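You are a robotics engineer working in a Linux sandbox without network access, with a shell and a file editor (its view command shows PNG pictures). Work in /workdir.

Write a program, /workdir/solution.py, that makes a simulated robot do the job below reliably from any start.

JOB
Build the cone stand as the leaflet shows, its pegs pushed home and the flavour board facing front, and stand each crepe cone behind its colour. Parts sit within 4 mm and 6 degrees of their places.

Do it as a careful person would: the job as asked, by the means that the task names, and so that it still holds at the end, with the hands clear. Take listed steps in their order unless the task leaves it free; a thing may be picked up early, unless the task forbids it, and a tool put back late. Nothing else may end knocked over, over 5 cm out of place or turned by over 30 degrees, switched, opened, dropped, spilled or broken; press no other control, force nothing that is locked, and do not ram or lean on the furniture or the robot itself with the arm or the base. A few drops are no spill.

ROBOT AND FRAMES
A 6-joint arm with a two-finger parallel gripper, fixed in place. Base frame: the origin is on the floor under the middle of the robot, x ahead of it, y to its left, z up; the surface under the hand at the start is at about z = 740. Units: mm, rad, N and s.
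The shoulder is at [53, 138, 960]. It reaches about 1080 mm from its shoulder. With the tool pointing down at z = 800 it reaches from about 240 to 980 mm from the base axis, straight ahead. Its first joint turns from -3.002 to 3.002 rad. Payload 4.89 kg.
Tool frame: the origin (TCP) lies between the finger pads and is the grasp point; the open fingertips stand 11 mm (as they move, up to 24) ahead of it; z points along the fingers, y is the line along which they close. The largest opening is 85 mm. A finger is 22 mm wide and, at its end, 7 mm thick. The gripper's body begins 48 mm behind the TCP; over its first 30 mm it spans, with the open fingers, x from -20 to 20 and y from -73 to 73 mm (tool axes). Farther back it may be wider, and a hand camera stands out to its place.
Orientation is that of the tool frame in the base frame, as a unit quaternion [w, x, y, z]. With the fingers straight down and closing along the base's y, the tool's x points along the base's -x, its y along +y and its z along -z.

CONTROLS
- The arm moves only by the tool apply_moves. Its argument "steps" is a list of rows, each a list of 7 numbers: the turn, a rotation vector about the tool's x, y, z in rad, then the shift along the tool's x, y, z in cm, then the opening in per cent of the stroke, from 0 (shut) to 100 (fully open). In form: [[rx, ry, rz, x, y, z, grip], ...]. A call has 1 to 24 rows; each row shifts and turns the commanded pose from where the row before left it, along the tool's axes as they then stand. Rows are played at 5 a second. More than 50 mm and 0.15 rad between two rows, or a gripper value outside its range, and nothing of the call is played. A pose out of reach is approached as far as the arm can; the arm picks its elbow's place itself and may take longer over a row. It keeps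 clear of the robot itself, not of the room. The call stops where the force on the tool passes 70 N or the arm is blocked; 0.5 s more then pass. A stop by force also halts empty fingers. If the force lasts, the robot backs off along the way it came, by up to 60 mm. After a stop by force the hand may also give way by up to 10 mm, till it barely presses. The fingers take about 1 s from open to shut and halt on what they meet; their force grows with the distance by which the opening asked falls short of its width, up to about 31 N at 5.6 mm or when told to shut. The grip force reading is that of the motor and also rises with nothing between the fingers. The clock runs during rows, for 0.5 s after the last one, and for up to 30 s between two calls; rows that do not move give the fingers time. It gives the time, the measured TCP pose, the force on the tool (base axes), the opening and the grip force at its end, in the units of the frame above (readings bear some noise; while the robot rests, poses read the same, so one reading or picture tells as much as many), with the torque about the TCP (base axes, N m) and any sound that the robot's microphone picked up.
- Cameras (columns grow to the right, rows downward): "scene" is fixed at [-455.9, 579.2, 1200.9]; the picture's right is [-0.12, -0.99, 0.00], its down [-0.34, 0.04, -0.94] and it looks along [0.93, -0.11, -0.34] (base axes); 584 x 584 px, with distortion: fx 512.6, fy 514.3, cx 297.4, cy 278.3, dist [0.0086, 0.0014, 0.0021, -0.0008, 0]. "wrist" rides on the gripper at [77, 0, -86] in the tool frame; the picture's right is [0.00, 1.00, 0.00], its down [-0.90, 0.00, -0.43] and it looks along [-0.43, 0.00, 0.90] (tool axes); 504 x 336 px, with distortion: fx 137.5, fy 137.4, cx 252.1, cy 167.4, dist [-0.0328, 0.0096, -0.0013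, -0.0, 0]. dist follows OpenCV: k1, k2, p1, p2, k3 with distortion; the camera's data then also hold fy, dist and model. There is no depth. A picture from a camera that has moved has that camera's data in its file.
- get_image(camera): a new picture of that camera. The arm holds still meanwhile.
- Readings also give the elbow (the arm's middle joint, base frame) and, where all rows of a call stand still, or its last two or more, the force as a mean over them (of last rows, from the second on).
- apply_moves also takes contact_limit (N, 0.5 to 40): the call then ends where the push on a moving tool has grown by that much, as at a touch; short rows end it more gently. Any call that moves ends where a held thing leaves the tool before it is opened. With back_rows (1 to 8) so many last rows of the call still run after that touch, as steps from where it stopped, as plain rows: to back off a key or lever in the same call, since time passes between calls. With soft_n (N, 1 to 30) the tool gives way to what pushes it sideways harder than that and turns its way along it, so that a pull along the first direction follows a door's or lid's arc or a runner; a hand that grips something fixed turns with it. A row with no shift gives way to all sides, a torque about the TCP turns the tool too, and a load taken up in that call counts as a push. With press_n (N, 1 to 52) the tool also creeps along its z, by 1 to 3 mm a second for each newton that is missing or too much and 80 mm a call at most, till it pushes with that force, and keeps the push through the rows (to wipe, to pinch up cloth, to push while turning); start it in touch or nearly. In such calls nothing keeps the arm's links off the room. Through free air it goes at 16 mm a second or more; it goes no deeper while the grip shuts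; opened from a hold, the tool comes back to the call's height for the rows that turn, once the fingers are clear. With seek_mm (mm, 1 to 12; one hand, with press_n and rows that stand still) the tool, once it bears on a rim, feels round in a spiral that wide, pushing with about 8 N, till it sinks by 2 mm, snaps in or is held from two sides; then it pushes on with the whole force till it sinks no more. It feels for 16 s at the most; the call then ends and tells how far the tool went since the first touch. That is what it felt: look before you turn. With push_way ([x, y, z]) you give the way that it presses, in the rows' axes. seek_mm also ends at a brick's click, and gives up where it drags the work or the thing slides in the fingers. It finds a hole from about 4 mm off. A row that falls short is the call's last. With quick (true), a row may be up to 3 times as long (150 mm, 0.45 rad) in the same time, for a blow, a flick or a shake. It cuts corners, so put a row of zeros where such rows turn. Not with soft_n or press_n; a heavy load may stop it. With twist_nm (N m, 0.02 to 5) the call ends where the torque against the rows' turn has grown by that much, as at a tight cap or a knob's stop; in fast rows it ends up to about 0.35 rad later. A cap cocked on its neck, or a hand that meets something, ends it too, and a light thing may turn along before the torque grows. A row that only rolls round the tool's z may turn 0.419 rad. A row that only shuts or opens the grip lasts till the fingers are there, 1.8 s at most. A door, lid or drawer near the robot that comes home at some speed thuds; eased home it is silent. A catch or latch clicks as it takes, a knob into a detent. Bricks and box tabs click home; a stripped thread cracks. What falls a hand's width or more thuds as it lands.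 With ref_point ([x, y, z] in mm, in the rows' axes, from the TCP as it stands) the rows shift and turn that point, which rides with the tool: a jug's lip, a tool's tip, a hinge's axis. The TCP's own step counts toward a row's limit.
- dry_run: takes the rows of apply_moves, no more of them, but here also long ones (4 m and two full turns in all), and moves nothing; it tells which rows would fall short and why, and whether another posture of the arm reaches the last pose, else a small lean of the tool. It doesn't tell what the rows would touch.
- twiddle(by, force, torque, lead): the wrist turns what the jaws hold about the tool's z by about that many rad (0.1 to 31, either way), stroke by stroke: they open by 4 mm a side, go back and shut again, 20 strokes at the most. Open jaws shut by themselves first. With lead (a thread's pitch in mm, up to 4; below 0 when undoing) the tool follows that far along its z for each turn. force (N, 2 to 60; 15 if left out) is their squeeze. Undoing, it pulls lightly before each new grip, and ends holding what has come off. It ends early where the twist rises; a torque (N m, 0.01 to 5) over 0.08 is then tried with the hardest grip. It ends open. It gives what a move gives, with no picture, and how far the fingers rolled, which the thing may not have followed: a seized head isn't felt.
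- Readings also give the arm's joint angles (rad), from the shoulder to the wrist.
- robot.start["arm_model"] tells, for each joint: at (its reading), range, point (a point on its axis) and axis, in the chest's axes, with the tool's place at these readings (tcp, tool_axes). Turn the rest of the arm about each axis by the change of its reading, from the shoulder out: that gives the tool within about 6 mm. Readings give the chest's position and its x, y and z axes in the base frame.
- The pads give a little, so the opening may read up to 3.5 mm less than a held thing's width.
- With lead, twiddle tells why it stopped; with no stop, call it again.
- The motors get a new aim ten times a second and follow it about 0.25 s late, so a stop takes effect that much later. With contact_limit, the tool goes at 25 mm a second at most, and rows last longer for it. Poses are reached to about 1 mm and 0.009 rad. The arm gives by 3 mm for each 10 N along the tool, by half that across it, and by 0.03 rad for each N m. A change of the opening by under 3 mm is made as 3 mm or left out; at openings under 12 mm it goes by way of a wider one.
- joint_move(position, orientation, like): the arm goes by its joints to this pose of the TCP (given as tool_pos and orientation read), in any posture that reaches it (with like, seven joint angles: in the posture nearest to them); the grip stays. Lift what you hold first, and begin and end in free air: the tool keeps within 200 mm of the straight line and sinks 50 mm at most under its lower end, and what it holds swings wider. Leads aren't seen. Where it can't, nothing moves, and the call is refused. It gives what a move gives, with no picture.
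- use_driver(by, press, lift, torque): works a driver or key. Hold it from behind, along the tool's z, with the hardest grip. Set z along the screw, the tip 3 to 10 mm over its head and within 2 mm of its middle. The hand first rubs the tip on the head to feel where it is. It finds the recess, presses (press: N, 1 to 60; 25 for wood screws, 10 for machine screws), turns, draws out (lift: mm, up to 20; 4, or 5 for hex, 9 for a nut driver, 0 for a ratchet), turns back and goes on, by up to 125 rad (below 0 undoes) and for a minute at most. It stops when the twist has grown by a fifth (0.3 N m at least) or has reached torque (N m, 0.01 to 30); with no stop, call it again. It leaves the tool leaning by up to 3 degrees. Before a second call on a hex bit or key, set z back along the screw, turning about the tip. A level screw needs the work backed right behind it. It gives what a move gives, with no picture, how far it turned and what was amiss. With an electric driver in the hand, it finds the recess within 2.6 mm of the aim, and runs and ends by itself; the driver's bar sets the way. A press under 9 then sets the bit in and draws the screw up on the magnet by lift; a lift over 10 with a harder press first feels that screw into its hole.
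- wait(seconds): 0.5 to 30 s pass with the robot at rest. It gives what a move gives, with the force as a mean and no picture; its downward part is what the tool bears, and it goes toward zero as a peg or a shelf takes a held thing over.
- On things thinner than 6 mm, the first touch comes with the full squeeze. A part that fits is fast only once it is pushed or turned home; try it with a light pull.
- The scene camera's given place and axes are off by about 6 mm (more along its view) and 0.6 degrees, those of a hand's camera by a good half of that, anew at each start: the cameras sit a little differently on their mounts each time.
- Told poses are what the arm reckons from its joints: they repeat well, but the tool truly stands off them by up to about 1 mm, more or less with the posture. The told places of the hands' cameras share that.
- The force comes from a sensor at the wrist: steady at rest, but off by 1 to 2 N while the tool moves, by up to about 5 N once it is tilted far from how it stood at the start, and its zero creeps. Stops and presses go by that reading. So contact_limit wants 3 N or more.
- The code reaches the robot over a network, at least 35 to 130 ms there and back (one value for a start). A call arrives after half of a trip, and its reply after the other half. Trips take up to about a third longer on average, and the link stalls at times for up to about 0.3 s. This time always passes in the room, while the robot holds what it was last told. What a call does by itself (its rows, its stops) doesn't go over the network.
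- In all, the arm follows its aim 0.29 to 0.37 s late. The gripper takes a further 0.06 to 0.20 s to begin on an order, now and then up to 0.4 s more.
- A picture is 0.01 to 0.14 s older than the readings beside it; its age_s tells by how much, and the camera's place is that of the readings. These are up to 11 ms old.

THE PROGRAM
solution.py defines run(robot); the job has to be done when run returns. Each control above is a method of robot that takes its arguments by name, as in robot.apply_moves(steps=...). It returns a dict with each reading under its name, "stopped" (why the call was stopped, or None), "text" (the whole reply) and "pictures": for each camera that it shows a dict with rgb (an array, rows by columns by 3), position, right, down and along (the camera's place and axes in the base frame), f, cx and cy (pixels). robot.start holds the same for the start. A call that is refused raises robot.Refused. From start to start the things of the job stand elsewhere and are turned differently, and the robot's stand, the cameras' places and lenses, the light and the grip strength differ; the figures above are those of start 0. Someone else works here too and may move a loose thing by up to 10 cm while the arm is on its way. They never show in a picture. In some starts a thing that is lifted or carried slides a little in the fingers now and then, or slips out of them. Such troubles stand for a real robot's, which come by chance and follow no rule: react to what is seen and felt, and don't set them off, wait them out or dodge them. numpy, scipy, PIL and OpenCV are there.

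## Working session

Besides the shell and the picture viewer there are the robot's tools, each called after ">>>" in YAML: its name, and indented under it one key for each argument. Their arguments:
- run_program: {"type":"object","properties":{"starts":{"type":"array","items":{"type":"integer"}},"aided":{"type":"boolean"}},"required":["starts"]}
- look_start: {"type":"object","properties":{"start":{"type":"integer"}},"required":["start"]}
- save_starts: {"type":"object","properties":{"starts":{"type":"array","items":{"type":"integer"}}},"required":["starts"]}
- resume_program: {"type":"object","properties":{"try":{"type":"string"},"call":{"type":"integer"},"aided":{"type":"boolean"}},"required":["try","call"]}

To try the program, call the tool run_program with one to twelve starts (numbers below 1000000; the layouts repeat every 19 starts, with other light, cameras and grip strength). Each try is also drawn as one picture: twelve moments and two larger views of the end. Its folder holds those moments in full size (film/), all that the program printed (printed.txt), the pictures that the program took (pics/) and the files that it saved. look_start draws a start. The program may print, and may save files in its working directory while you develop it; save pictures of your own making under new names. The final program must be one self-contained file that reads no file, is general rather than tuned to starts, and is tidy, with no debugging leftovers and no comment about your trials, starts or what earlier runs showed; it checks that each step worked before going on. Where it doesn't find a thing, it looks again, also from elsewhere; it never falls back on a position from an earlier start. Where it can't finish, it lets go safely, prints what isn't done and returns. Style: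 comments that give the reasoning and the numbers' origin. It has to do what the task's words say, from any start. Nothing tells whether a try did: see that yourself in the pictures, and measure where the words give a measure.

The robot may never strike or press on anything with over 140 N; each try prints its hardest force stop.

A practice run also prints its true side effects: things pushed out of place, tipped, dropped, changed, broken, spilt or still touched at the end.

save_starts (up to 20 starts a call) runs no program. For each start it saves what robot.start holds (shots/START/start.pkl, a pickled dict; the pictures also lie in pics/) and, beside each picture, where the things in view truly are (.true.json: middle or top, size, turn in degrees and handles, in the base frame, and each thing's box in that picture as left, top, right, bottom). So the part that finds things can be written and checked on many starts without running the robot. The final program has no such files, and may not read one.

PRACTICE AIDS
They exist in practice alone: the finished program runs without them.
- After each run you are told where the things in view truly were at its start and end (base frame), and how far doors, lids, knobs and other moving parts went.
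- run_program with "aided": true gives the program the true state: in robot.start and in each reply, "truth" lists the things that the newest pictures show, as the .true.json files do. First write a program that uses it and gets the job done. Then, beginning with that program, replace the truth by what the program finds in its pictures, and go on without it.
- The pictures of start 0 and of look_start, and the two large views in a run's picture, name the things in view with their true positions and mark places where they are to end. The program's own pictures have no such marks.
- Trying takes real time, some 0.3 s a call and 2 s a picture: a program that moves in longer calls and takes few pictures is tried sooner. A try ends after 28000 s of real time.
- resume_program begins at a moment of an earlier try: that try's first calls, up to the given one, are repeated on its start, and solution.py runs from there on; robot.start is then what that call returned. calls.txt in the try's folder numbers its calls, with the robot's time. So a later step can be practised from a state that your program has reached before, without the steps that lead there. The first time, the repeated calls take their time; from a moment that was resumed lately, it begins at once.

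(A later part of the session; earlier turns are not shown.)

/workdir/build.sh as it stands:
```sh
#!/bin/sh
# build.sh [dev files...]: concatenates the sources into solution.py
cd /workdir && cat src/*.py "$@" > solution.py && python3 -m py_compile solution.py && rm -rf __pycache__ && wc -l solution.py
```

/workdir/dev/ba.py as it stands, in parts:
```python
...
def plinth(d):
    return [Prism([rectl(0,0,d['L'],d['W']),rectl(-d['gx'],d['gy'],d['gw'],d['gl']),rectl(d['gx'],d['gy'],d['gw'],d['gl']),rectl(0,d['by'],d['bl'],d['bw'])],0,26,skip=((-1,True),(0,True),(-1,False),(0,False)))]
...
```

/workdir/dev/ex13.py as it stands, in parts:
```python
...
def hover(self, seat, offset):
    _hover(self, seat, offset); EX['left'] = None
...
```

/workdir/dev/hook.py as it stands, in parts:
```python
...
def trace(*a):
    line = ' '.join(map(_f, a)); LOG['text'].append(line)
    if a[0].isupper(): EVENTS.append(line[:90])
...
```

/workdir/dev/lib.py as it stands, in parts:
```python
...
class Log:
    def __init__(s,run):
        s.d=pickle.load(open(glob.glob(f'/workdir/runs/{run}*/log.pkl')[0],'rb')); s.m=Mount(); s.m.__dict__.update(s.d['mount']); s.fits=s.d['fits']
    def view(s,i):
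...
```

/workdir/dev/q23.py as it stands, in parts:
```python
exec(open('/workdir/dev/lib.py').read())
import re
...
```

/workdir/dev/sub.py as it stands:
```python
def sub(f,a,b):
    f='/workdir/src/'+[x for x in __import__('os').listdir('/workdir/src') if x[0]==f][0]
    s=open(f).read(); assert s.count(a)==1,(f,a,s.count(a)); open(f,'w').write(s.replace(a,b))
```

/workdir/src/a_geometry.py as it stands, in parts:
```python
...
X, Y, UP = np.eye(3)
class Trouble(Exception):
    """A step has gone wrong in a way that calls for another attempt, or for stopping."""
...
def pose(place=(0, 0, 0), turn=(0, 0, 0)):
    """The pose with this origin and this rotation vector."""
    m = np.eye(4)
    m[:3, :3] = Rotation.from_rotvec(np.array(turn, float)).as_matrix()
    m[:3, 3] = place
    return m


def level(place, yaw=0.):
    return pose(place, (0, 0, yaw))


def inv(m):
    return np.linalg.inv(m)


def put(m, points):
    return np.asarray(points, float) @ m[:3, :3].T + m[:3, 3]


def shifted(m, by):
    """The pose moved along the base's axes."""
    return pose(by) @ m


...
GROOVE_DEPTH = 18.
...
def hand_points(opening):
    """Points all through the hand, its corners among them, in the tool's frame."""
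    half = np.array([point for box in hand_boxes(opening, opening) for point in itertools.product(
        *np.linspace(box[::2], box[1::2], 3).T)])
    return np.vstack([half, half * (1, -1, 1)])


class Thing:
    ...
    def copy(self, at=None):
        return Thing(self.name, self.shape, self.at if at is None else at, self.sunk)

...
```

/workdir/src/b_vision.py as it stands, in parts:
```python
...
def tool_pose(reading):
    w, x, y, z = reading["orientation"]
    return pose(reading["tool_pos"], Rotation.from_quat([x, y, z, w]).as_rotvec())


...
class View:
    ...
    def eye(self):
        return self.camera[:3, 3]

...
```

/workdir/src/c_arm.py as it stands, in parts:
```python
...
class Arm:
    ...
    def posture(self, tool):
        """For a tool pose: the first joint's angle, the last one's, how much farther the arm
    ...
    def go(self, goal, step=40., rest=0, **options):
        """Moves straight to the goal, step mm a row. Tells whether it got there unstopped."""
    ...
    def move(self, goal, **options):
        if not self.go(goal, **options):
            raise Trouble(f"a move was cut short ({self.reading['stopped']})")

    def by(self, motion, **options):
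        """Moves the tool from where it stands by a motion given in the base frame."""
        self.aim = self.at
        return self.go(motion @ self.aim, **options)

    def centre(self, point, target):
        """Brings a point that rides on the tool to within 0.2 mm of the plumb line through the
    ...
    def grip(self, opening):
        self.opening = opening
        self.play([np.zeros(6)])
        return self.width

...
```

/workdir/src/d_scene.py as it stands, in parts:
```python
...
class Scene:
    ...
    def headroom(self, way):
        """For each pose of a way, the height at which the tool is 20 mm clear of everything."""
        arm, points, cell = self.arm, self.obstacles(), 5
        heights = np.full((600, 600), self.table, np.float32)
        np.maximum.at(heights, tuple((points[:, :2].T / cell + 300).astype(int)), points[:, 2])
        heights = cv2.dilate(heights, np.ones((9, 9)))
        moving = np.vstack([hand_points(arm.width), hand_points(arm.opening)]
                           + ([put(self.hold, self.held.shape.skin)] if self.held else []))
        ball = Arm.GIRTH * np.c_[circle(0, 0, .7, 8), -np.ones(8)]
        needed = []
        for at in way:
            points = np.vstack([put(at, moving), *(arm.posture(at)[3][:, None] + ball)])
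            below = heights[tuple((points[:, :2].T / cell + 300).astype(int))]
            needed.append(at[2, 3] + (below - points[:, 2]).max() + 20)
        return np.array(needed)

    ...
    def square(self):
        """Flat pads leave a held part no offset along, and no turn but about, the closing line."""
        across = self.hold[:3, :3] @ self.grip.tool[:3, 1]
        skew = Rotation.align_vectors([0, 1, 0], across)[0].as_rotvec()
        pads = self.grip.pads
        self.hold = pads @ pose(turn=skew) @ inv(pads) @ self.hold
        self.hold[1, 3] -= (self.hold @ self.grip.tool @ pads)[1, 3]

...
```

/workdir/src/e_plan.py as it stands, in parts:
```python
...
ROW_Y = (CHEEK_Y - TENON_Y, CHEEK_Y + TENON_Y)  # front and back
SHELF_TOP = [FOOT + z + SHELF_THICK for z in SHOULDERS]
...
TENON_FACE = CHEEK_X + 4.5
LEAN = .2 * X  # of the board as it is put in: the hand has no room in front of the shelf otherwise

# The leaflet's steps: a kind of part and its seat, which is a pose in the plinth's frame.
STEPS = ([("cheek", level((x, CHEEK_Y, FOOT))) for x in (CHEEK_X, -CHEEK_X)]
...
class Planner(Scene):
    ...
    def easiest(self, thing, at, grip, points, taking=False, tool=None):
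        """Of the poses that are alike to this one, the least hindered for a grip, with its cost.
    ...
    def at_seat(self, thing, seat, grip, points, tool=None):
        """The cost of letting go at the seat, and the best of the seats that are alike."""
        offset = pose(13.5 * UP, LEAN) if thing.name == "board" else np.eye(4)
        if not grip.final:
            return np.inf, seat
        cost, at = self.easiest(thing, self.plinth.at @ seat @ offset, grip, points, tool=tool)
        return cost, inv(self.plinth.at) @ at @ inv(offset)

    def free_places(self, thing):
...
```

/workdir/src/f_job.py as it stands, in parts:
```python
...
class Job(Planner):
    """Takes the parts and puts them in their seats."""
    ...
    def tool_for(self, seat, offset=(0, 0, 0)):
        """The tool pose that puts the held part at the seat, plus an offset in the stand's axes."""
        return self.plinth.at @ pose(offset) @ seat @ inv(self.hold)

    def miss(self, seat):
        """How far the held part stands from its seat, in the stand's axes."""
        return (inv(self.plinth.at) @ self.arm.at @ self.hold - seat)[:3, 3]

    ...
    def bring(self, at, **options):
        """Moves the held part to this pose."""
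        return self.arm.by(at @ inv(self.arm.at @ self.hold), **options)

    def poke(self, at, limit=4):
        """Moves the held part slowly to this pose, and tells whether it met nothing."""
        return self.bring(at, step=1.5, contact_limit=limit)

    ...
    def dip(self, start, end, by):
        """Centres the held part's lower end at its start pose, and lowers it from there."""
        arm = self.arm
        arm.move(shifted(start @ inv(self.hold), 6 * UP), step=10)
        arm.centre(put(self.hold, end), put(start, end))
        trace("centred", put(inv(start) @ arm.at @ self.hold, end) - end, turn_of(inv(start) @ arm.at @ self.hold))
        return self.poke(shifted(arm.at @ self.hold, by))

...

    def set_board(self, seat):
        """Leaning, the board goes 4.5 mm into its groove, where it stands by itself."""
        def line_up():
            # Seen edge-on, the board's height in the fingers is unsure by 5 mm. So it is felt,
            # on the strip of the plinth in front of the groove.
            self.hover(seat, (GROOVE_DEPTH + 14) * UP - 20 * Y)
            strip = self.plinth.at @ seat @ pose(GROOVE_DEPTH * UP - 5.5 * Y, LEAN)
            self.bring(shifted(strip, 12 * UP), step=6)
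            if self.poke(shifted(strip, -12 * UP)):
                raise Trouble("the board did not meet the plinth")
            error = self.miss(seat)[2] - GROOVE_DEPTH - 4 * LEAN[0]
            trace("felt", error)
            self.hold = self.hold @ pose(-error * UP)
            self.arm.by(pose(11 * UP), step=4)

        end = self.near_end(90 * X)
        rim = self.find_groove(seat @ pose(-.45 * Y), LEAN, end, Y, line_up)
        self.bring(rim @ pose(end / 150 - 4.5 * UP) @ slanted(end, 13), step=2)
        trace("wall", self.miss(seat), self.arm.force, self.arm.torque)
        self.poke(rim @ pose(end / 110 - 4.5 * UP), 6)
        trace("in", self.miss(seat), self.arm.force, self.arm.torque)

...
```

```bash
cd /workdir && grep -h -B3 "^DROPPED\| DROPPED" runs/042_*/trace.txt runs/048_*/trace.txt | cut -c1-160 | grep -v "^--" | head -40; cat > dev/e50.py <<'E'
from sub import sub
sub('f','''        def line_up():
            # Seen edge-on, the board's height in the fingers is unsure by 5 mm. So it is felt,
            # on the strip of the plinth in front of the groove.
            self.hover(seat, (GROOVE_DEPTH + 14) * UP - 20 * Y)
            strip = self.plinth.at @ seat @ pose(GROOVE_DEPTH * UP - 5.5 * Y, LEAN)
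            self.bring(shifted(strip, 12 * UP), step=6)
            if self.poke(shifted(strip, -12 * UP)):
                raise Trouble("the board did not meet the plinth")
            error = self.miss(seat)[2] - GROOVE_DEPTH - 4 * LEAN[0]
            trace("felt", error)
            self.hold = self.hold @ pose(-error * UP)
            self.arm.by(pose(11 * UP), step=4)
''','''        def line_up():
            self.regrip_board()
            self.hover(seat, (GROOVE_DEPTH + 14) * UP - 20 * Y)
''')
sub('f','''    def set_board(self, seat):
''','''    def regrip_board(self):
        """Seen edge-on, the board doesn't show whether it has slid or swung in the fingers. So it
        is pressed level on the front shelf, and gripped anew while it stands there."""
        arm = self.arm
        self.hover(LEDGE, 40 * UP)
        if self.bring(self.plinth.at @ pose(-8 * UP) @ LEDGE, step=3, contact_limit=12):
            raise Trouble("the board did not meet the shelf")
        trace("felt", self.miss(LEDGE), arm.force, arm.torque)
        arm.grip(self.grip.widest + 3.5)
        arm.go(self.tool_for(LEDGE), step=3, rest=1, contact_limit=6)
        arm.grip(0)
        self.hold = inv(arm.at) @ self.plinth.at @ LEDGE
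        self.square()
        arm.move(shifted(arm.aim, 20 * UP), step=8)

    def set_board(self, seat):
''')
sub('f','''        arm.move(shifted(start @ inv(self.hold), 6 * UP), step=10)
        arm.centre(''','''        if not self.bring(shifted(start, 6 * UP), step=5, contact_limit=5):
            trace("DIP STOPPED", self.held.name, arm.force)
            return False
        arm.centre(''')
sub('e','''LEAN = .2 * X  # of the board as it is put in: the hand has no room in front of the shelf otherwise
''','''LEAN = .2 * X  # of the board as it is put in: the hand has no room in front of the shelf otherwise
LEDGE = level((0, ROW_Y[0] - 21, SHELF_TOP[0]))  # a place for the board, in front of the holes
''')
sub('e','''        offset = pose(13.5 * UP, LEAN) if thing.name == "board" else np.eye(4)
        if not grip.final:
            return np.inf, seat
        cost, at = self.easiest(thing, self.plinth.at @ seat @ offset, grip, points, tool=tool)
        return cost, inv(self.plinth.at) @ at @ inv(offset)
''','''        def easiest(at):
            return self.easiest(thing, self.plinth.at @ at, grip, points, tool=tool)

        if not grip.final:
            return np.inf, seat
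        if thing.name == "board":
            return max(easiest(LEDGE)[0], easiest(seat @ pose(13.5 * UP, LEAN))[0]), seat
        cost, at = easiest(seat)
        return cost, inv(self.plinth.at) @ at
''')
sub('d','''        """For each pose of a way, the height at which the tool is 20 mm clear of everything."""''','''        """For each pose of a way, the height at which the tool is 20 mm clear of everything, and
        a held part, which may slide or swing on the way, 35 mm."""''')
sub('d','''        moving = np.vstack([hand_points(arm.width), hand_points(arm.opening)]
                           + ([put(self.hold, self.held.shape.skin)] if self.held else []))
''','''        hand = np.vstack([hand_points(arm.width), hand_points(arm.opening)])
''')
sub('d','''            points = np.vstack([put(at, moving), *(arm.posture(at)[3][:, None] + ball)])
''','''            part = [put(at @ self.hold, self.held.shape.skin) - 15 * UP] if self.held else []
            points = np.vstack([put(at, hand), *part, *(arm.posture(at)[3][:, None] + ball)])
''')
E
cd dev && python3 e50.py; cd ..; cat dev/ex13.py; cat dev/res.py | head -30
```

```text
#34 spot shelf 0.91 [-0.314 0.092 0.000]
gripped 55.90 39.30 [-0.400 -0.500 0.400]
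stopped stopped in row 4: the held thing left the tool; the commanded pose is now the measured one
DROPPED shelf the part slipped out of the fingers [534.7 146.6 790.9]
#32 spot shelf 0.85 [-0.085 -0.076 0.000]
gripped 56.10 38.30 [0.300 0.100 0.500]
stopped stopped in row 4: the held thing left the tool; the commanded pose is now the measured one
DROPPED shelf the part slipped out of the fingers [224.8 483.8 791.9]
lifted 15.90 [0.1 0.2 -0.7]
#82 heard heard: thud
stopped stopped in row 8: the held thing left the tool; the commanded pose is now the measured one
DROPPED peg the part slipped out of the fingers [400.8 472.1 937.0]
lifted 56.10 [-0.1 -0.6 -1.5]
#33 held 0.87 [-0.8 -0.4 -0.3] [0.000 0.004 0.001] [-0.481 -0.437 -0.407]
stopped stopped in row 6: the held thing left the tool; the commanded pose is now the measured one
DROPPED shelf the part slipped out of the fingers [368.4 499.9 937.3]
gripped 16.70 33.90 [0.000 0.100 0.400]
lifted 16.70 [-0.2 0.0 -0.6]
#74 stopped stopped in row 5: the held thing left the tool; the commanded pose is now the measured one
DROPPED peg the part slipped out of the fingers [271.8 671.8 846.4]
#80 stand 0.90 [-0.079 -0.278 -0.328] -0.001
#81 stand 0.85 [-0.030 0.279 0.217] 0.000
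stopped stopped in row 2: the held thing left the tool; the commanded pose is now the measured one
DROPPED board the part slipped out of the fingers [545.0 447.8 839.5]
lifted 56.00 [0.0 0.1 -1.1]
#25 held 0.84 [0.358 -0.448 0.124] [0.000 0.001 -0.001] [0.2 -0.4 -0.5]
stopped stopped in row 4: the held thing left the tool; the commanded pose is now the measured one
DROPPED shelf the part slipped out of the fingers [305.7 360.1 900.8]

# ---- experiment: parts are let fall on purpose, to try the recovery
ODDS = {}; UNTIL = 4
_play, _take, _hover, _open = Arm.play, Job.take, Job.hover, Job.open_steps
EX = dict(rng=None, left=None, done=set())
def take(self, thing, seat):
    if EX['rng'] is None: EX['rng'] = np.random.default_rng(int(abs(self.arm.robot.start['pictures']['scene']['position'][0]) * 1000) + SEED)
    step = self.open_steps()[0]; EX['left'] = None
    if step not in EX['done']:
        EX['done'].add(step)
        if EX['rng'].random() < ODDS.get(thing.name, 0): EX['left'] = int(EX['rng'].integers(2, 34))
    _take(self, thing, seat)
def play(self, rows, **options):
    job = JOB[0]
    if job.held and EX['left'] is not None and 'contact_limit' not in options:
        if len(rows) <= EX['left']: EX['left'] -= len(rows)
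        else:
            k, EX['left'] = EX['left'], None
            if k > 20: _play(self, rows[:k - 3]); rows, k = rows[k - 3:], 3
            g = self.opening / .85; wide = (self.width + 10) / .85
            steps = [[*map(float, r), g if i < k else wide] for i, r in enumerate(rows[:k + 2])] + [[0] * 6 + [wide]] * 2
            self.robot.apply_moves(steps=steps)
            self.reading = self.robot.apply_moves(steps=[[0] * 6 + [g]]); self.aim = self.at
            raise Dropped('let fall')
    return _play(self, rows, **options)
def hover(self, seat, offset):
    _hover(self, seat, offset); EX['left'] = None
Arm.play, Job.take, Job.hover = play, take, hover
Job.open_steps = lambda self: [s for s in _open(self) if s < UNTIL]
SEED = 0

_plan = Job.plan
def plan(self, thing, seat):
    if thing.name != 'shelf' or id(thing) in EX: return _plan(self, thing, seat)
    c = 20 + 30 * [0, .25, .45][int(EX['rng'].integers(3))]; pts = self.obstacles(thing); self.layovers = []
    cost, at, g = min([(*self.easiest(thing, thing.at, g, pts, True), g) for g in GRIPS['shelf'] if g.width < 50 and g.cost == c], key=lambda b: b[0])
    trace('WEB', c, cost); thing.at = at; EX[id(thing)] = 1
    return g
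Job.plan = plan
import pickle,glob,sys,base64
f=glob.glob(f'/workdir/runs/{sys.argv[1]}*/log.pkl')[0]
p=pickle.load(open(f,'rb'))['points'][int(sys.argv[2])]
open('/workdir/dev/state.py','w').write('\nSTATE = pickle.loads(base64.b64decode(%r))\n'%base64.b64encode(pickle.dumps(p)))
print(f.split('/')[-2],'call',p['call'],p['tag'])
```

```bash
cd /workdir && cat > dev/ex14.py <<'E'

# ---- experiment: the board is held lower and askew without the program knowing it
_take, _approach, _open = Job.take, Job.approach, Job.open_steps
EX = {}
def approach(self, thing, seat):
    grip, back = _approach(self, thing, seat)
    if thing.name == 'board' and not EX:
        rng = np.random.default_rng(int(abs(self.arm.robot.start['pictures']['scene']['position'][0]) * 1000))
        slid, swung = rng.uniform(2, 9), rng.uniform(-.2, .2)
        EX['grip'] = grip; grip = copy.copy(grip); P = pose(16 * UP)
        grip.tool = grip.tool @ pose(-slid * UP) @ P @ pose(turn=swung * Y) @ inv(P); trace('FAKE', slid, swung)
    return grip, back
def take(self, thing, seat):
    _take(self, thing, seat)
    if EX.get('grip'):
        self.grip = EX['grip']; EX['grip'] = None; self.hold = inv(self.grip.tool)
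Job.take, Job.approach = take, approach
Job.open_steps = lambda self: [s for s in _open(self) if s in (0, 1, 2, 3, 8)]
E
./build.sh dev/hook.py dev/ex14.py
```

```text
2454 solution.py
```

>>> run_program:
  starts: [305,17,0,3,303,11]
  aided: true

```text
start 305: the program ran to its end; ended at 401 s after 206 calls; force stops 0; side effects: none; picture: runs/049_start305/film.png
truly, at the start (base frame, mm): stand plinth middle [620.0, 494.0, 753.0], turned -45.0 degrees; stand cheek middle [433.0, 675.0, 825.0], turned -23.0 degrees; stand cheek middle [485.0, 653.0, 825.0], turned -23.0 degrees; cone shelf middle [423.0, 494.0, 746.0], turned -45.0 degrees; locking peg middle [132.0, 659.0, 748.0], turned -83.0 degrees; locking peg middle [743.0, 111.0, 748.0], turned -173.0 degrees; red crepe cone middle [878.0, 322.0, 814.0], turned -39.0 degrees; yellow crepe cone middle [888.0, 216.0, 814.0], turned -39.0 degrees; brown crepe cone middle [773.0, 309.0, 814.0], turned -39.0 degrees; cone shelf middle [623.0, 252.0, 746.0], turned -37.0 degrees; locking peg middle [223.0, 615.0, 748.0], turned 111.0 degrees; locking peg middle [835.0, 142.0, 748.0], turned -174.0 degrees; red crepe cone middle [936.0, 275.0, 814.0], turned -39.0 degrees; yellow crepe cone middle [831.0, 263.0, 814.0], turned -39.0 degrees; brown crepe cone middle [821.0, 368.0, 814.0], turned -39.0 degrees; flavour board middle [382.0, 827.0, 773.0], turned 23.0 degrees
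truly, at the end (base frame, mm): stand plinth middle [619.0, 496.0, 753.0], turned -45.0 degrees; stand cheek middle [547.0, 583.0, 829.0], turned -45.0 degrees; stand cheek middle [705.0, 423.0, 829.0], turned -45.0 degrees; cone shelf middle [600.0, 477.0, 846.0], turned -45.0 degrees; locking peg middle [132.0, 659.0, 748.0], turned -83.0 degrees; locking peg middle [743.0, 111.0, 748.0], turned -173.0 degrees; red crepe cone middle [878.0, 322.0, 814.0], turned -39.0 degrees; yellow crepe cone middle [888.0, 216.0, 814.0], turned -39.0 degrees; brown crepe cone middle [773.0, 309.0, 814.0], turned -39.0 degrees; cone shelf middle [652.0, 529.0, 886.0], turned 135.0 degrees; locking peg middle [223.0, 615.0, 748.0], turned 111.0 degrees; locking peg middle [835.0, 142.0, 748.0], turned -174.0 degrees; red crepe cone middle [936.0, 275.0, 814.0], turned -39.0 degrees; yellow crepe cone middle [831.0, 263.0, 814.0], turned -39.0 degrees; brown crepe cone middle [821.0, 368.0, 814.0], turned -39.0 degrees; flavour board middle [565.0, 443.0, 777.0], turned -45.0 degrees
The stand is built and filled.
built 5 cpu 101 seen 15 worst shelf 0.8 cheek 1.3 board 3.6 peg 382.1 cone 307.9 tilt 0 bbbbbb FAKE 2.75 -0.059

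start 17: the program ran to its end; ended at 547 s after 251 calls; force stops 0; side effects: none; picture: runs/049_start17/film.png
truly, at the start (base frame, mm): stand plinth middle [611.0, 559.0, 753.0], turned -55.0 degrees; stand cheek middle [436.0, 783.0, 825.0], turned -32.0 degrees; stand cheek middle [483.0, 753.0, 825.0], turned -32.0 degrees; cone shelf middle [341.0, 573.0, 746.0], turned 143.0 degrees; locking peg middle [212.0, 700.0, 748.0], turned -166.0 degrees; locking peg middle [722.0, 277.0, 748.0], turned -36.0 degrees; red crepe cone middle [863.0, 389.0, 814.0], turned -37.0 degrees; yellow crepe cone middle [877.0, 284.0, 814.0], turned -37.0 degrees; brown crepe cone middle [759.0, 372.0, 814.0], turned -37.0 degrees; cone shelf middle [598.0, 314.0, 746.0], turned -45.0 degrees; locking peg middle [209.0, 779.0, 748.0], turned 163.0 degrees; locking peg middle [744.0, 184.0, 748.0], turned -78.0 degrees; red crepe cone middle [923.0, 345.0, 814.0], turned -37.0 degrees; yellow crepe cone middle [818.0, 328.0, 814.0], turned -37.0 degrees; brown crepe cone middle [804.0, 433.0, 814.0], turned -37.0 degrees; flavour board middle [318.0, 848.0, 773.0], turned 65.0 degrees
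truly, at the end (base frame, mm): stand plinth middle [611.0, 559.0, 753.0], turned -55.0 degrees; stand cheek middle [555.0, 657.0, 829.0], turned -55.0 degrees; stand cheek middle [683.0, 472.0, 829.0], turned -55.0 degrees; cone shelf middle [650.0, 585.0, 886.0], turned -55.0 degrees; locking peg middle [212.0, 700.0, 748.0], turned -166.0 degrees; locking peg middle [722.0, 277.0, 748.0], turned -36.0 degrees; red crepe cone middle [863.0, 389.0, 814.0], turned -37.0 degrees; yellow crepe cone middle [877.0, 284.0, 814.0], turned -37.0 degrees; brown crepe cone middle [759.0, 372.0, 814.0], turned -37.0 degrees; cone shelf middle [589.0, 543.0, 846.0], turned 125.0 degrees; locking peg middle [209.0, 779.0, 748.0], turned 163.0 degrees; locking peg middle [744.0, 184.0, 748.0], turned -78.0 degrees; red crepe cone middle [923.0, 345.0, 814.0], turned -37.0 degrees; yellow crepe cone middle [818.0, 328.0, 814.0], turned -37.0 degrees; brown crepe cone middle [804.0, 433.0, 814.0], turned -37.0 degrees; flavour board middle [548.0, 515.0, 777.0], turned -55.0 degrees
The stand is built and filled.
built 5 cpu 150 seen 15 worst shelf 1.1 cheek 1.1 board 0.8 peg 402.4 cone 305.2 tilt 0 bbbbbb FAKE 7.75 0.024|DROPPED board the part slipped out of the fingers [308.3 826.1 865.1]

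start 0: the program ran to its end; ended at 718 s after 395 calls; force stops 0; side effects: none; picture: runs/049_start0/film.png
truly, at the start (base frame, mm): stand plinth middle [595.0, 458.0, 753.0], turned 132.0 degrees; stand cheek middle [383.0, 641.0, 825.0], turned -38.0 degrees; stand cheek middle [427.0, 607.0, 825.0], turned -38.0 degrees; cone shelf middle [290.0, 471.0, 746.0], turned -49.0 degrees; locking peg middle [198.0, 717.0, 748.0], turned -76.0 degrees; locking peg middle [729.0, 14.0, 748.0], turned -155.0 degrees; red crepe cone middle [841.0, 290.0, 814.0], turned -45.0 degrees; yellow crepe cone middle [840.0, 184.0, 814.0], turned -45.0 degrees; brown crepe cone middle [735.0, 289.0, 814.0], turned -45.0 degrees; cone shelf middle [583.0, 216.0, 746.0], turned -30.0 degrees; locking peg middle [285.0, 656.0, 748.0], turned 143.0 degrees; locking peg middle [750.0, 83.0, 748.0], turned -59.0 degrees; red crepe cone middle [894.0, 238.0, 814.0], turned -45.0 degrees; yellow crepe cone middle [788.0, 236.0, 814.0], turned -45.0 degrees; brown crepe cone middle [789.0, 342.0, 814.0], turned -45.0 degrees; flavour board middle [342.0, 795.0, 773.0], turned 68.0 degrees
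truly, at the end (base frame, mm): stand plinth middle [597.0, 456.0, 753.0], turned 131.0 degrees; stand cheek middle [663.0, 365.0, 829.0], turned 131.0 degrees; stand cheek middle [515.0, 533.0, 829.0], turned 131.0 degrees; cone shelf middle [562.0, 425.0, 886.0], turned -49.0 degrees; locking peg middle [198.0, 717.0, 748.0], turned -76.0 degrees; locking peg middle [729.0, 14.0, 748.0], turned -155.0 degrees; red crepe cone middle [841.0, 290.0, 814.0], turned -45.0 degrees; yellow crepe cone middle [840.0, 184.0, 814.0], turned -45.0 degrees; brown crepe cone middle [735.0, 289.0, 814.0], turned -45.0 degrees; cone shelf middle [617.0, 474.0, 846.0], turned -49.0 degrees; locking peg middle [285.0, 656.0, 748.0], turned 143.0 degrees; locking peg middle [750.0, 83.0, 748.0], turned -59.0 degrees; red crepe cone middle [894.0, 238.0, 814.0], turned -45.0 degrees; yellow crepe cone middle [788.0, 236.0, 814.0], turned -45.0 degrees; brown crepe cone middle [789.0, 342.0, 814.0], turned -45.0 degrees; flavour board middle [654.0, 506.0, 777.0], turned 131.0 degrees
The stand is built and filled.
built 5 cpu 169 seen 15 worst shelf 0.5 cheek 1.2 board 3.8 peg 333.2 cone 298.3 tilt 0 bbbbbb TROUBLE shelf the shelf is no longer where it was [290.0 471.1 776.6]|FAKE 7.14 -0.16|TROUBLE board the board did not find its groove [680.8 502.1 847.0]

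start 3: the program ran to its end; ended at 1724 s after 878 calls; force stops 0; side effects: none; picture: runs/049_start3/film.png
truly, at the start (base frame, mm): stand plinth middle [517.0, 368.0, 753.0], turned 131.0 degrees; stand cheek middle [333.0, 558.0, 825.0], turned -47.0 degrees; stand cheek middle [371.0, 517.0, 825.0], turned -47.0 degrees; cone shelf middle [307.0, 361.0, 746.0], turned -43.0 degrees; locking peg middle [85.0, 541.0, 748.0], turned -69.0 degrees; locking peg middle [570.0, 6.0, 748.0], turned -23.0 degrees; red crepe cone middle [819.0, 180.0, 814.0], turned -48.0 degrees; yellow crepe cone middle [813.0, 74.0, 814.0], turned -48.0 degrees; brown crepe cone middle [713.0, 183.0, 814.0], turned -48.0 degrees; cone shelf middle [537.0, 129.0, 746.0], turned -43.0 degrees; locking peg middle [193.0, 523.0, 748.0], turned 135.0 degrees; locking peg middle [681.0, 93.0, 748.0], turned -17.0 degrees; red crepe cone middle [869.0, 126.0, 814.0], turned -48.0 degrees; yellow crepe cone middle [763.0, 129.0, 814.0], turned -48.0 degrees; brown crepe cone middle [769.0, 235.0, 814.0], turned -48.0 degrees; flavour board middle [342.0, 703.0, 773.0], turned 19.0 degrees
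truly, at the end (base frame, mm): stand plinth middle [517.0, 368.0, 753.0], turned 131.0 degrees; stand cheek middle [583.0, 277.0, 829.0], turned 131.0 degrees; stand cheek middle [435.0, 445.0, 829.0], turned 131.0 degrees; cone shelf middle [537.0, 385.0, 846.0], turned -49.0 degrees; locking peg middle [85.0, 541.0, 748.0], turned -69.0 degrees; locking peg middle [570.0, 6.0, 748.0], turned -23.0 degrees; red crepe cone middle [819.0, 180.0, 814.0], turned -48.0 degrees; yellow crepe cone middle [813.0, 74.0, 814.0], turned -48.0 degrees; brown crepe cone middle [713.0, 183.0, 814.0], turned -48.0 degrees; cone shelf middle [481.0, 337.0, 886.0], turned -49.0 degrees; locking peg middle [193.0, 523.0, 748.0], turned 135.0 degrees; locking peg middle [681.0, 93.0, 748.0], turned -17.0 degrees; red crepe cone middle [869.0, 126.0, 814.0], turned -48.0 degrees; yellow crepe cone middle [763.0, 129.0, 814.0], turned -48.0 degrees; brown crepe cone middle [769.0, 235.0, 814.0], turned -48.0 degrees; flavour board middle [604.0, 461.0, 744.0], turned 133.0 degrees
Stopped early: the board could not be put in its place.
Not in place: board.
built 4 cpu 557 seen 15 worst shelf 0.8 cheek 1.4 board 61.9 peg 296.3 cone 351.4 tilt 90 bbbbbb FAKE 5.70 -0.19|TROUBLE board the board did not find its groove [570.5 450.4 849.2]|TROUBLE board the board did not find its groove [571.0 450.1 847.2]|TROUBLE board the board did not find its groove [570.4 450.6 846.7]|TROUBLE board the board did not find its groove [570.0 450.1 845.1]|DROPPED board the part slipped out of the fingers [535.9 418.7 935.7]|TROUBLE board no grip on the board is within reach [590.9 403.1 887.8]|TROUBLE board no grip on the board is within reach [640.4 457.2 907.8]|

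start 303: the program ran to its end; ended at 513 s after 256 calls; force stops 0; side effects: none; picture: runs/049_start303/film.png
truly, at the start (base frame, mm): stand plinth middle [531.0, 461.0, 753.0], turned -50.0 degrees; stand cheek middle [313.0, 622.0, 825.0], turned -32.0 degrees; stand cheek middle [360.0, 592.0, 825.0], turned -32.0 degrees; cone shelf middle [326.0, 419.0, 746.0], turned -48.0 degrees; locking peg middle [103.0, 647.0, 748.0], turned 20.0 degrees; locking peg middle [732.0, 53.0, 748.0], turned -73.0 degrees; red crepe cone middle [798.0, 276.0, 814.0], turned -34.0 degrees; yellow crepe cone middle [817.0, 171.0, 814.0], turned -34.0 degrees; brown crepe cone middle [694.0, 254.0, 814.0], turned -34.0 degrees; cone shelf middle [536.0, 190.0, 746.0], turned -41.0 degrees; locking peg middle [195.0, 711.0, 748.0], turned -141.0 degrees; locking peg middle [684.0, 173.0, 748.0], turned 136.0 degrees; red crepe cone middle [859.0, 234.0, 814.0], turned -34.0 degrees; yellow crepe cone middle [756.0, 212.0, 814.0], turned -34.0 degrees; brown crepe cone middle [736.0, 317.0, 814.0], turned -34.0 degrees; flavour board middle [330.0, 788.0, 773.0], turned 77.0 degrees
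truly, at the end (base frame, mm): stand plinth middle [531.0, 461.0, 753.0], turned -50.0 degrees; stand cheek middle [468.0, 554.0, 829.0], turned -50.0 degrees; stand cheek middle [611.0, 382.0, 829.0], turned -50.0 degrees; cone shelf middle [511.0, 444.0, 846.0], turned 130.0 degrees; locking peg middle [103.0, 647.0, 748.0], turned 20.0 degrees; locking peg middle [732.0, 53.0, 748.0], turned -73.0 degrees; red crepe cone middle [798.0, 276.0, 814.0], turned -34.0 degrees; yellow crepe cone middle [817.0, 171.0, 814.0], turned -34.0 degrees; brown crepe cone middle [694.0, 254.0, 814.0], turned -34.0 degrees; cone shelf middle [569.0, 492.0, 886.0], turned 130.0 degrees; locking peg middle [195.0, 711.0, 748.0], turned -141.0 degrees; locking peg middle [684.0, 173.0, 748.0], turned 136.0 degrees; red crepe cone middle [859.0, 234.0, 814.0], turned -34.0 degrees; yellow crepe cone middle [756.0, 212.0, 814.0], turned -34.0 degrees; brown crepe cone middle [736.0, 317.0, 814.0], turned -34.0 degrees; flavour board middle [473.0, 412.0, 777.0], turned -50.0 degrees
The stand is built and filled.
built 5 cpu 132 seen 15 worst shelf 2.1 cheek 1.5 board 9.5 peg 360.3 cone 324.8 tilt 6 bbbbbb FAKE 4.92 0.15|BOARD HIGH 2.45 14.95

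start 11: the program ran to its end; ended at 1148 s after 470 calls; force stops 1, the hardest at 70 N; side effects: none; picture: runs/049_start11/film.png
truly, at the start (base frame, mm): stand plinth middle [575.0, 579.0, 753.0], turned -42.0 degrees; stand cheek middle [381.0, 744.0, 825.0], turned -55.0 degrees; stand cheek middle [413.0, 698.0, 825.0], turned -55.0 degrees; cone shelf middle [333.0, 513.0, 746.0], turned -48.0 degrees; locking peg middle [151.0, 769.0, 748.0], turned 75.0 degrees; locking peg middle [773.0, 136.0, 748.0], turned -17.0 degrees; red crepe cone middle [784.0, 378.0, 814.0], turned -46.0 degrees; yellow crepe cone middle [781.0, 272.0, 814.0], turned -46.0 degrees; brown crepe cone middle [678.0, 378.0, 814.0], turned -46.0 degrees; cone shelf middle [583.0, 292.0, 746.0], turned -50.0 degrees; locking peg middle [164.0, 670.0, 748.0], turned 150.0 degrees; locking peg middle [871.0, 234.0, 748.0], turned -30.0 degrees; red crepe cone middle [836.0, 325.0, 814.0], turned -46.0 degrees; yellow crepe cone middle [730.0, 325.0, 814.0], turned -46.0 degrees; brown crepe cone middle [733.0, 431.0, 814.0], turned -46.0 degrees; flavour board middle [331.0, 839.0, 773.0], turned 17.0 degrees
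truly, at the end (base frame, mm): stand plinth middle [575.0, 579.0, 753.0], turned -42.0 degrees; stand cheek middle [505.0, 669.0, 838.0], turned -42.0 degrees; stand cheek middle [672.0, 519.0, 839.0], turned -42.0 degrees; cone shelf middle [562.0, 566.0, 850.0], turned 138.0 degrees; locking peg middle [151.0, 769.0, 748.0], turned 75.0 degrees; locking peg middle [773.0, 136.0, 748.0], turned -17.0 degrees; red crepe cone middle [784.0, 378.0, 814.0], turned -46.0 degrees; yellow crepe cone middle [781.0, 272.0, 814.0], turned -46.0 degrees; brown crepe cone middle [678.0, 378.0, 814.0], turned -46.0 degrees; cone shelf middle [606.0, 614.0, 900.0], turned 138.0 degrees; locking peg middle [164.0, 670.0, 748.0], turned 150.0 degrees; locking peg middle [871.0, 234.0, 748.0], turned -30.0 degrees; red crepe cone middle [836.0, 325.0, 814.0], turned -46.0 degrees; yellow crepe cone middle [730.0, 325.0, 814.0], turned -46.0 degrees; brown crepe cone middle [733.0, 431.0, 814.0], turned -46.0 degrees; flavour board middle [533.0, 515.0, 787.0], turned -42.0 degrees
Stopped early: the board could not be put in its place.
Not in place: board.
built 4 cpu 602 seen 15 worst shelf 14.1 cheek 9.1 board 15.3 peg 437.1 cone 297.6 tilt 9 bbbbbb FAKE 3.84 -0.18|TROUBLE board the board did not find its groove [532.9 494.7 848.0]|BOARD HIGH 1.57 14.97|UNBUILD board|TROUBLE board a move was cut short (stopped in row 6: the force on the tool changed by as |TROUBLE board no grip on the board is within reach [570.5 502.2 921.4]|TROUBLE board a move was cut short (None) [575.7 510.2 871.1]|TROUBLE board a move was cut short (None) [575.8 510.0 870.7]|TROUBLE board a move was cut short (stopped in row 4: the force on the tool passed its lim|TRO
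```

```bash
cd /workdir && for s in 305 3 303 11; do echo "=== $s"; sed -n '/FAKE/,$p' runs/049_start$s/trace.txt | cut -c1-150 | head -32; done; cat > dev/q26.py <<'E'
exec(open('/workdir/dev/lib.py').read())
for run in sys.argv[1:]:
    L=Log(run); print(run)
    for k,(p,r,T) in enumerate(L.d['views']):
        if abs(r['width']-8)<1.5 and T:
            t=[t for t in T if t['name']=='flavour board']
            if t: print(' ',k,r['time_s'],put(inv(tool_pose(r)),t[0]['centre']),t[0]['tilt'],end=';')
    print()
E
python3 dev/q26.py 049_start305 049_start3/ 049_start303 049_start11 2>&1 | cut -c1-900
```

```text
=== 305
FAKE 2.75 -0.059
gripped 7.90 43.30 [0.7 -0.2 0.4]
lifted 7.90 [0.6 -0.2 -1.1]
#45 #46 stand 0.91 [0.290 -0.194 0.079] 0.000
#47 stand 0.93 [-0.082 0.054 -0.102] -0.000
felt [0.8 0.7 2.5] [0.6 0.5 1.8] [-0.080 -0.080 0.040]
#48 stand 0.90 [0.1 0.6 -0.9] 0.001
#49 stand 0.85 [-0.168 -0.346 0.489] 0.002
centred [0.127 0.123 -0.280] [-0.001 0.000 -0.000]
poke True -9.70 [0.7 -0.3 -0.3] [-0.010 0.040 0.030]
wall [2.7 -0.9 20.9] [6.3 -6.2 1.7] [0.040 -0.130 -0.070]
poke True -4.10 [3.4 -7.5 1.7] [-0.330 0.050 -0.170]
in [-0.0 0.1 14.5] [3.4 -7.5 1.7] [-0.290 -0.080 -0.240]
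#50 stand 0.98 [-2.0 -0.4 -0.6] -0.013
board top 0.093 0.29
== point 5 end call 206 t 401.00
=== 3
FAKE 5.70 -0.19
gripped 8.20 35.70 [0.8 -0.2 0.2]
lifted 8.20 [0.3 -0.3 -1.3]
#45 #46 stand 0.83 [-0.6 -0.9 0.4] -0.004
#47 stand 0.82 [0.367 0.153 0.158] -0.001
felt [-1.0 -1.1 4.2] [0.9 0.5 0.2] [-0.020 0.120 0.000]
#48 stand 0.83 [-0.9 -0.9 -0.1] -0.001
#49 stand 0.73 [0.185 -0.204 -0.416] 0.000
centred [-0.091 0.415 0.153] [0.002 -0.001 0.000]
poke False -6.40 [0.4 -0.6 0.4] [0.080 0.030 -0.010]
#50 stand 0.84 [0.1 0.8 0.7] -0.000
#51 stand 0.84 [0.065 0.316 -0.407] 0.003
felt [-0.2 0.1 3.2] [0.8 -0.4 1.2] [-0.010 -0.030 0.050]
#52 stand 0.83 [-0.4 -1.0 0.2] -0.003
#53 stand 0.73 [0.1 0.1 -0.6] -0.001
centred [0.283 0.136 0.046] [0.002 0.004 0.002]
poke False -4.30 [0.400 -0.500 -0.300] [-0.090 -0.050 0.020]
centred [0.490 -0.002 -0.303] [0.002 -0.005 0.003]
poke False -3.80 [0.2 -0.6 0.0] [0.000 0.020 0.000]
#54 stand 0.84 [0.0 0.6 0.5] 0.001
#55 stand 0.85 [0.3 -0.2 0.5] 0.001
felt [-0.2 -1.0 1.5] [0.4 0.3 1.4] [-0.090 0.010 0.000]
#56 stand 0.81 [-0.9 -0.6 -0.5] -0.001
#57 stand 0.71 [0.6 -0.1 -0.2] 0.001
centred [-0.2 -0.7 -0.1] [0.004 0.003 -0.001]
poke False -3.00 [0.4 -1.1 -0.1] [0.080 0.070 -0.010]
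centred [0.140 0.062 0.484] [-0.002 -0.004 0.001]
poke False -4.20 [0.6 -1.0 -0.2] [-0.020 0.010 0.020]
#58 stand 0.82 [0.1 0.9 0.3] -0.001
#59 stand 0.85 [0.086 -0.149 0.208] 0.002
felt [-0.0 -1.4 0.3] [1.2 -0.4 0.7] [0.150 0.140 0.020]
#60 stand 0.83 [-0.5 -0.5 -0.1] -0.002
=== 303
FAKE 4.92 0.15
gripped 8.00 33.60 [-0.100 0.100 0.100]
lifted 8.00 [-0.4 -0.6 -1.0]
#45 #46 stand 0.84 [-0.8 -0.5 0.6] 0.000
#47 stand 0.87 [-0.034 0.245 -0.353] -0.001
felt [0.8 0.2 4.7] [0.7 -0.4 1.2] [0.040 -0.040 0.000]
#48 stand 0.84 [0.4 0.3 -0.9] -0.002
#49 stand 0.72 [0.112 -0.237 0.008] -0.001
centred [0.3 0.7 -0.3] [0.004 -0.002 0.003]
poke False -5.00 [0.3 -0.8 -1.0] [0.070 0.080 0.010]
#50 stand 0.85 [-0.5 -0.1 1.0] 0.003
#51 stand 0.88 [0.5 -0.2 0.1] -0.001
felt [0.1 1.1 -0.0] [0.2 -0.8 0.4] [0.220 0.040 0.010]
#52 stand 0.83 [-0.2 0.3 -1.1] -0.000
#53 stand 0.72 [0.273 0.060 -0.188] -0.001
centred [-0.8 0.3 0.2] [0.003 -0.001 0.000]
poke False -4.80 [0.2 -0.6 0.2] [0.100 0.110 0.040]
centred [-0.3 -0.6 0.3] [0.003 -0.001 0.000]
poke True -9.80 [-1.4 -0.5 -1.1] [-0.040 0.040 0.080]
wall [-1.2 -1.6 20.1] [-1.1 -2.0 -1.0] [-0.100 0.060 0.090]
poke False -2.00 [-0.1 -0.7 -1.1] [0.170 0.010 -0.020]
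in [-0.6 -0.7 16.4] [-0.1 -0.7 -1.1] [0.070 0.070 0.070]
#54 stand 0.90 [-1.0 -0.0 -0.0] 0.003
board top 2.45 14.95
BOARD HIGH 2.45 14.95
board top -0.55 -0.75
== point 5 end call 256 t 512.50
=== 11
FAKE 3.84 -0.18
gripped 8.00 22.50 [0.4 -0.7 -0.1]
lifted 8.00 [1.1 -0.7 -0.6]
#45 #46 stand 0.73 [1.1 -1.3 -0.3] 0.002
#47 stand 0.78 [-0.272 0.270 -0.365] -0.001
felt [0.8 -0.2 2.1] [1.6 -0.8 1.3] [0.150 0.100 0.010]
#48 stand 0.76 [0.8 0.2 -0.1] -0.001
#49 stand 0.67 [-0.037 -0.191 -0.187] -0.001
centred [0.2 -0.2 -0.5] [0.000 0.008 0.002]
poke False -5.30 [0.200 0.300 0.100] [0.130 -0.050 0.000]
#50 stand 0.74 [-0.5 0.2 0.2] 0.000
#51 stand 0.79 [0.2 -0.6 0.3] 0.001
felt [-0.3 1.2 -0.6] [0.6 -0.3 1.0] [0.150 0.030 0.000]
#52 stand 0.76 [0.4 0.9 -0.5] -0.001
#53 stand 0.66 [0.358 -0.186 0.110] -0.001
centred [0.188 -0.103 0.393] [0.006 0.002 -0.003]
poke False -7.40 [-0.500 0.200 0.100] [-0.070 0.080 -0.080]
centred [0.2 -0.0 -0.9] [-0.001 -0.002 -0.002]
poke False -6.20 [0.7 -0.8 0.0] [0.080 0.000 0.020]
#54 stand 0.75 [-0.6 -0.6 0.1] 0.004
#55 stand 0.80 [-0.077 0.485 0.055] -0.000
felt [0.9 -0.7 -0.3] [1.0 0.3 0.9] [0.070 0.040 -0.010]
#56 stand 0.75 [0.2 0.3 -0.6] -0.002
#57 stand 0.67 [0.3 -0.5 0.5] 0.000
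centred [-0.4 -0.8 -0.2] [-0.003 0.001 0.001]
poke False -4.80 [0.7 -0.5 -0.1] [0.010 -0.090 -0.010]
centred [-0.233 0.081 0.417] [-0.003 0.001 0.001]
poke False -6.70 [0.9 -0.1 0.0] [-0.010 -0.020 -0.010]
#58 stand 0.77 [-0.409 0.133 -0.073] 0.001
#59 stand 0.79 [-0.129 -0.351 0.226] 0.001
felt [1.0 -0.2 -0.6] [1.2 -0.2 0.9] [-0.010 0.050 -0.010]
#60 stand 0.73 [0.0 0.7 -0.3] -0.003
049_start305
  45 320.7 [-22.7    0.81  42.51] 1;  46 327.4 [-22.64  -0.13  42.02] 4;  47 329.4 [-23.06  -0.41  41.82] 4;  48 343.6 [-20.99  -0.41  38.14] 0;  49 345.5 [-20.77  -0.62  37.54] 0;
Traceback (most recent call last):
  File "/workdir/dev/q26.py", line 3, in <module>
    L=Log(run); print(run)
  File "<string>", line 20, in __init__
IndexError: list index out of range
```

```bash
cd /workdir && sed -i "s|glob.glob(f'/workdir/runs/{run}\*/log.pkl')\[0\]|sorted(glob.glob(f'/workdir/runs/{run}*/log.pkl'),key=len)[0]|" dev/lib.py && python3 dev/q26.py 049_start3 049_start0 049_start303 049_start11 049_start17 2>&1 | cut -c1-620
```

```text
049_start3
  45 364.0 [-17.12   0.19  48.04] 0;  46 376.8 [-18.95  -0.13  48.25] 11;  47 378.7 [-18.67   0.57  47.7 ] 11;  48 392.5 [-22.11   0.23  38.77] 1;  49 394.5 [-22.7   -0.45  39.  ] 0;  50 410.5 [-20.25  -0.03  42.91] 4;  51 412.1 [-20.85  -0.06  42.92] 4;  52 425.8 [-18.53   0.21  41.08] 2;  53 427.4 [-18.69   0.53  40.39] 2;  54 455.0 [-18.92  -0.49  40.47] 2;  55 456.7 [-18.46   0.19  41.27] 2;  56 470.1 [-18.61   0.55  38.64] 1;  57 472.1 [-18.62   0.55  38.74] 1;  58 496.1 [-18.67   0.17  38.49] 0;  59 497.9 [-18.58   0.37  38.29] 0;  60 511.5 [-17.88  -0.09  38.02] 0;  61 513.4 [-17.88  -0.22  37.71] 0;  62 5
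049_start0
  59 456.5 [-19.39  -0.22  48.07] 1;  60 463.9 [-18.48   0.11  48.12] 9;  61 465.9 [-17.69   0.62  48.47] 9;  62 479.0 [-17.18   0.48  37.5 ] 0;  63 481.0 [-17.38  -0.35  36.89] 0;  64 496.4 [-16.76   0.08  36.84] 0;  65 498.1 [-16.96   0.16  37.34] 0;  66 511.7 [-17.62  -0.26  37.05] 1;  67 513.6 [-17.82   0.1   37.05] 0;  68 540.8 [-17.76  -0.55  36.63] 0;  69 542.6 [-17.76  -0.55  36.63] 0;  70 556.6 [-17.74  -0.41  37.53] 0;  71 558.5 [-17.76  -0.65  36.76] 0;  72 579.9 [-17.82   0.19  36.71] 0;  73 581.9 [-17.72   0.5   37.18] 0;  74 595.1 [-16.97  -0.21  36.05] 0;  75 597.1 [-16.74   0.27  35.35] 0;  76 619
049_start303
  45 357.2 [-27.34   0.55  38.07] 1;  46 367.5 [-26.07   0.    40.9 ] 5;  47 369.3 [-26.99  -0.15  41.38] 5;  48 383.4 [-29.87   0.32  38.26] 0;  49 385.5 [-29.88   0.18  38.46] 0;  50 401.8 [-30.13   0.07  38.87] 0;  51 403.6 [-29.36  -0.35  38.16] 0;  52 417.8 [-30.84  -0.3   38.34] 0;  53 419.9 [-30.63   0.39  38.14] 0;
049_start11
  45 368.0 [-19.62   0.28  44.67] 0;  46 376.2 [-20.39  -0.29  44.86] 10;  47 378.0 [-20.32  -0.21  45.36] 10;  48 392.0 [-19.63  -0.11  38.65] 0;  49 394.0 [-18.96   0.62  39.05] 0;  50 405.1 [-19.01   0.19  38.42] 0;  51 406.8 [-19.43   0.03  38.71] 0;  52 420.1 [-19.57   0.22  38.69] 0;  53 422.1 [-19.11  -0.48  38.49] 0;  54 446.9 [-18.12  -0.15  39.4 ] 3;  55 448.7 [-18.47  -0.28  39.76] 3;  56 462.6 [-16.66  -0.27  38.02] 0;  57 464.6 [-16.13   0.47  38.72] 0;  58 489.3 [-15.99  -0.93  38.82] 1;  59 491.3 [-16.24   0.01  38.93] 2;  60 504.8 [-14.     0.28  38.03] 0;  61 506.7 [-14.22   0.49  38.33] 0;  62 5
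049_start17
  45 365.9 [-24.97   0.37  45.63] 1;  60 462.2 [-24.79   0.    37.53] 1;  61 470.1 [-24.99  -0.44  38.69] 0;  62 472.3 [-25.32   0.02  37.22] 0;  63 486.7 [-25.97  -0.79  37.46] 0;  64 488.8 [-25.71  -0.98  37.86] 0;
```

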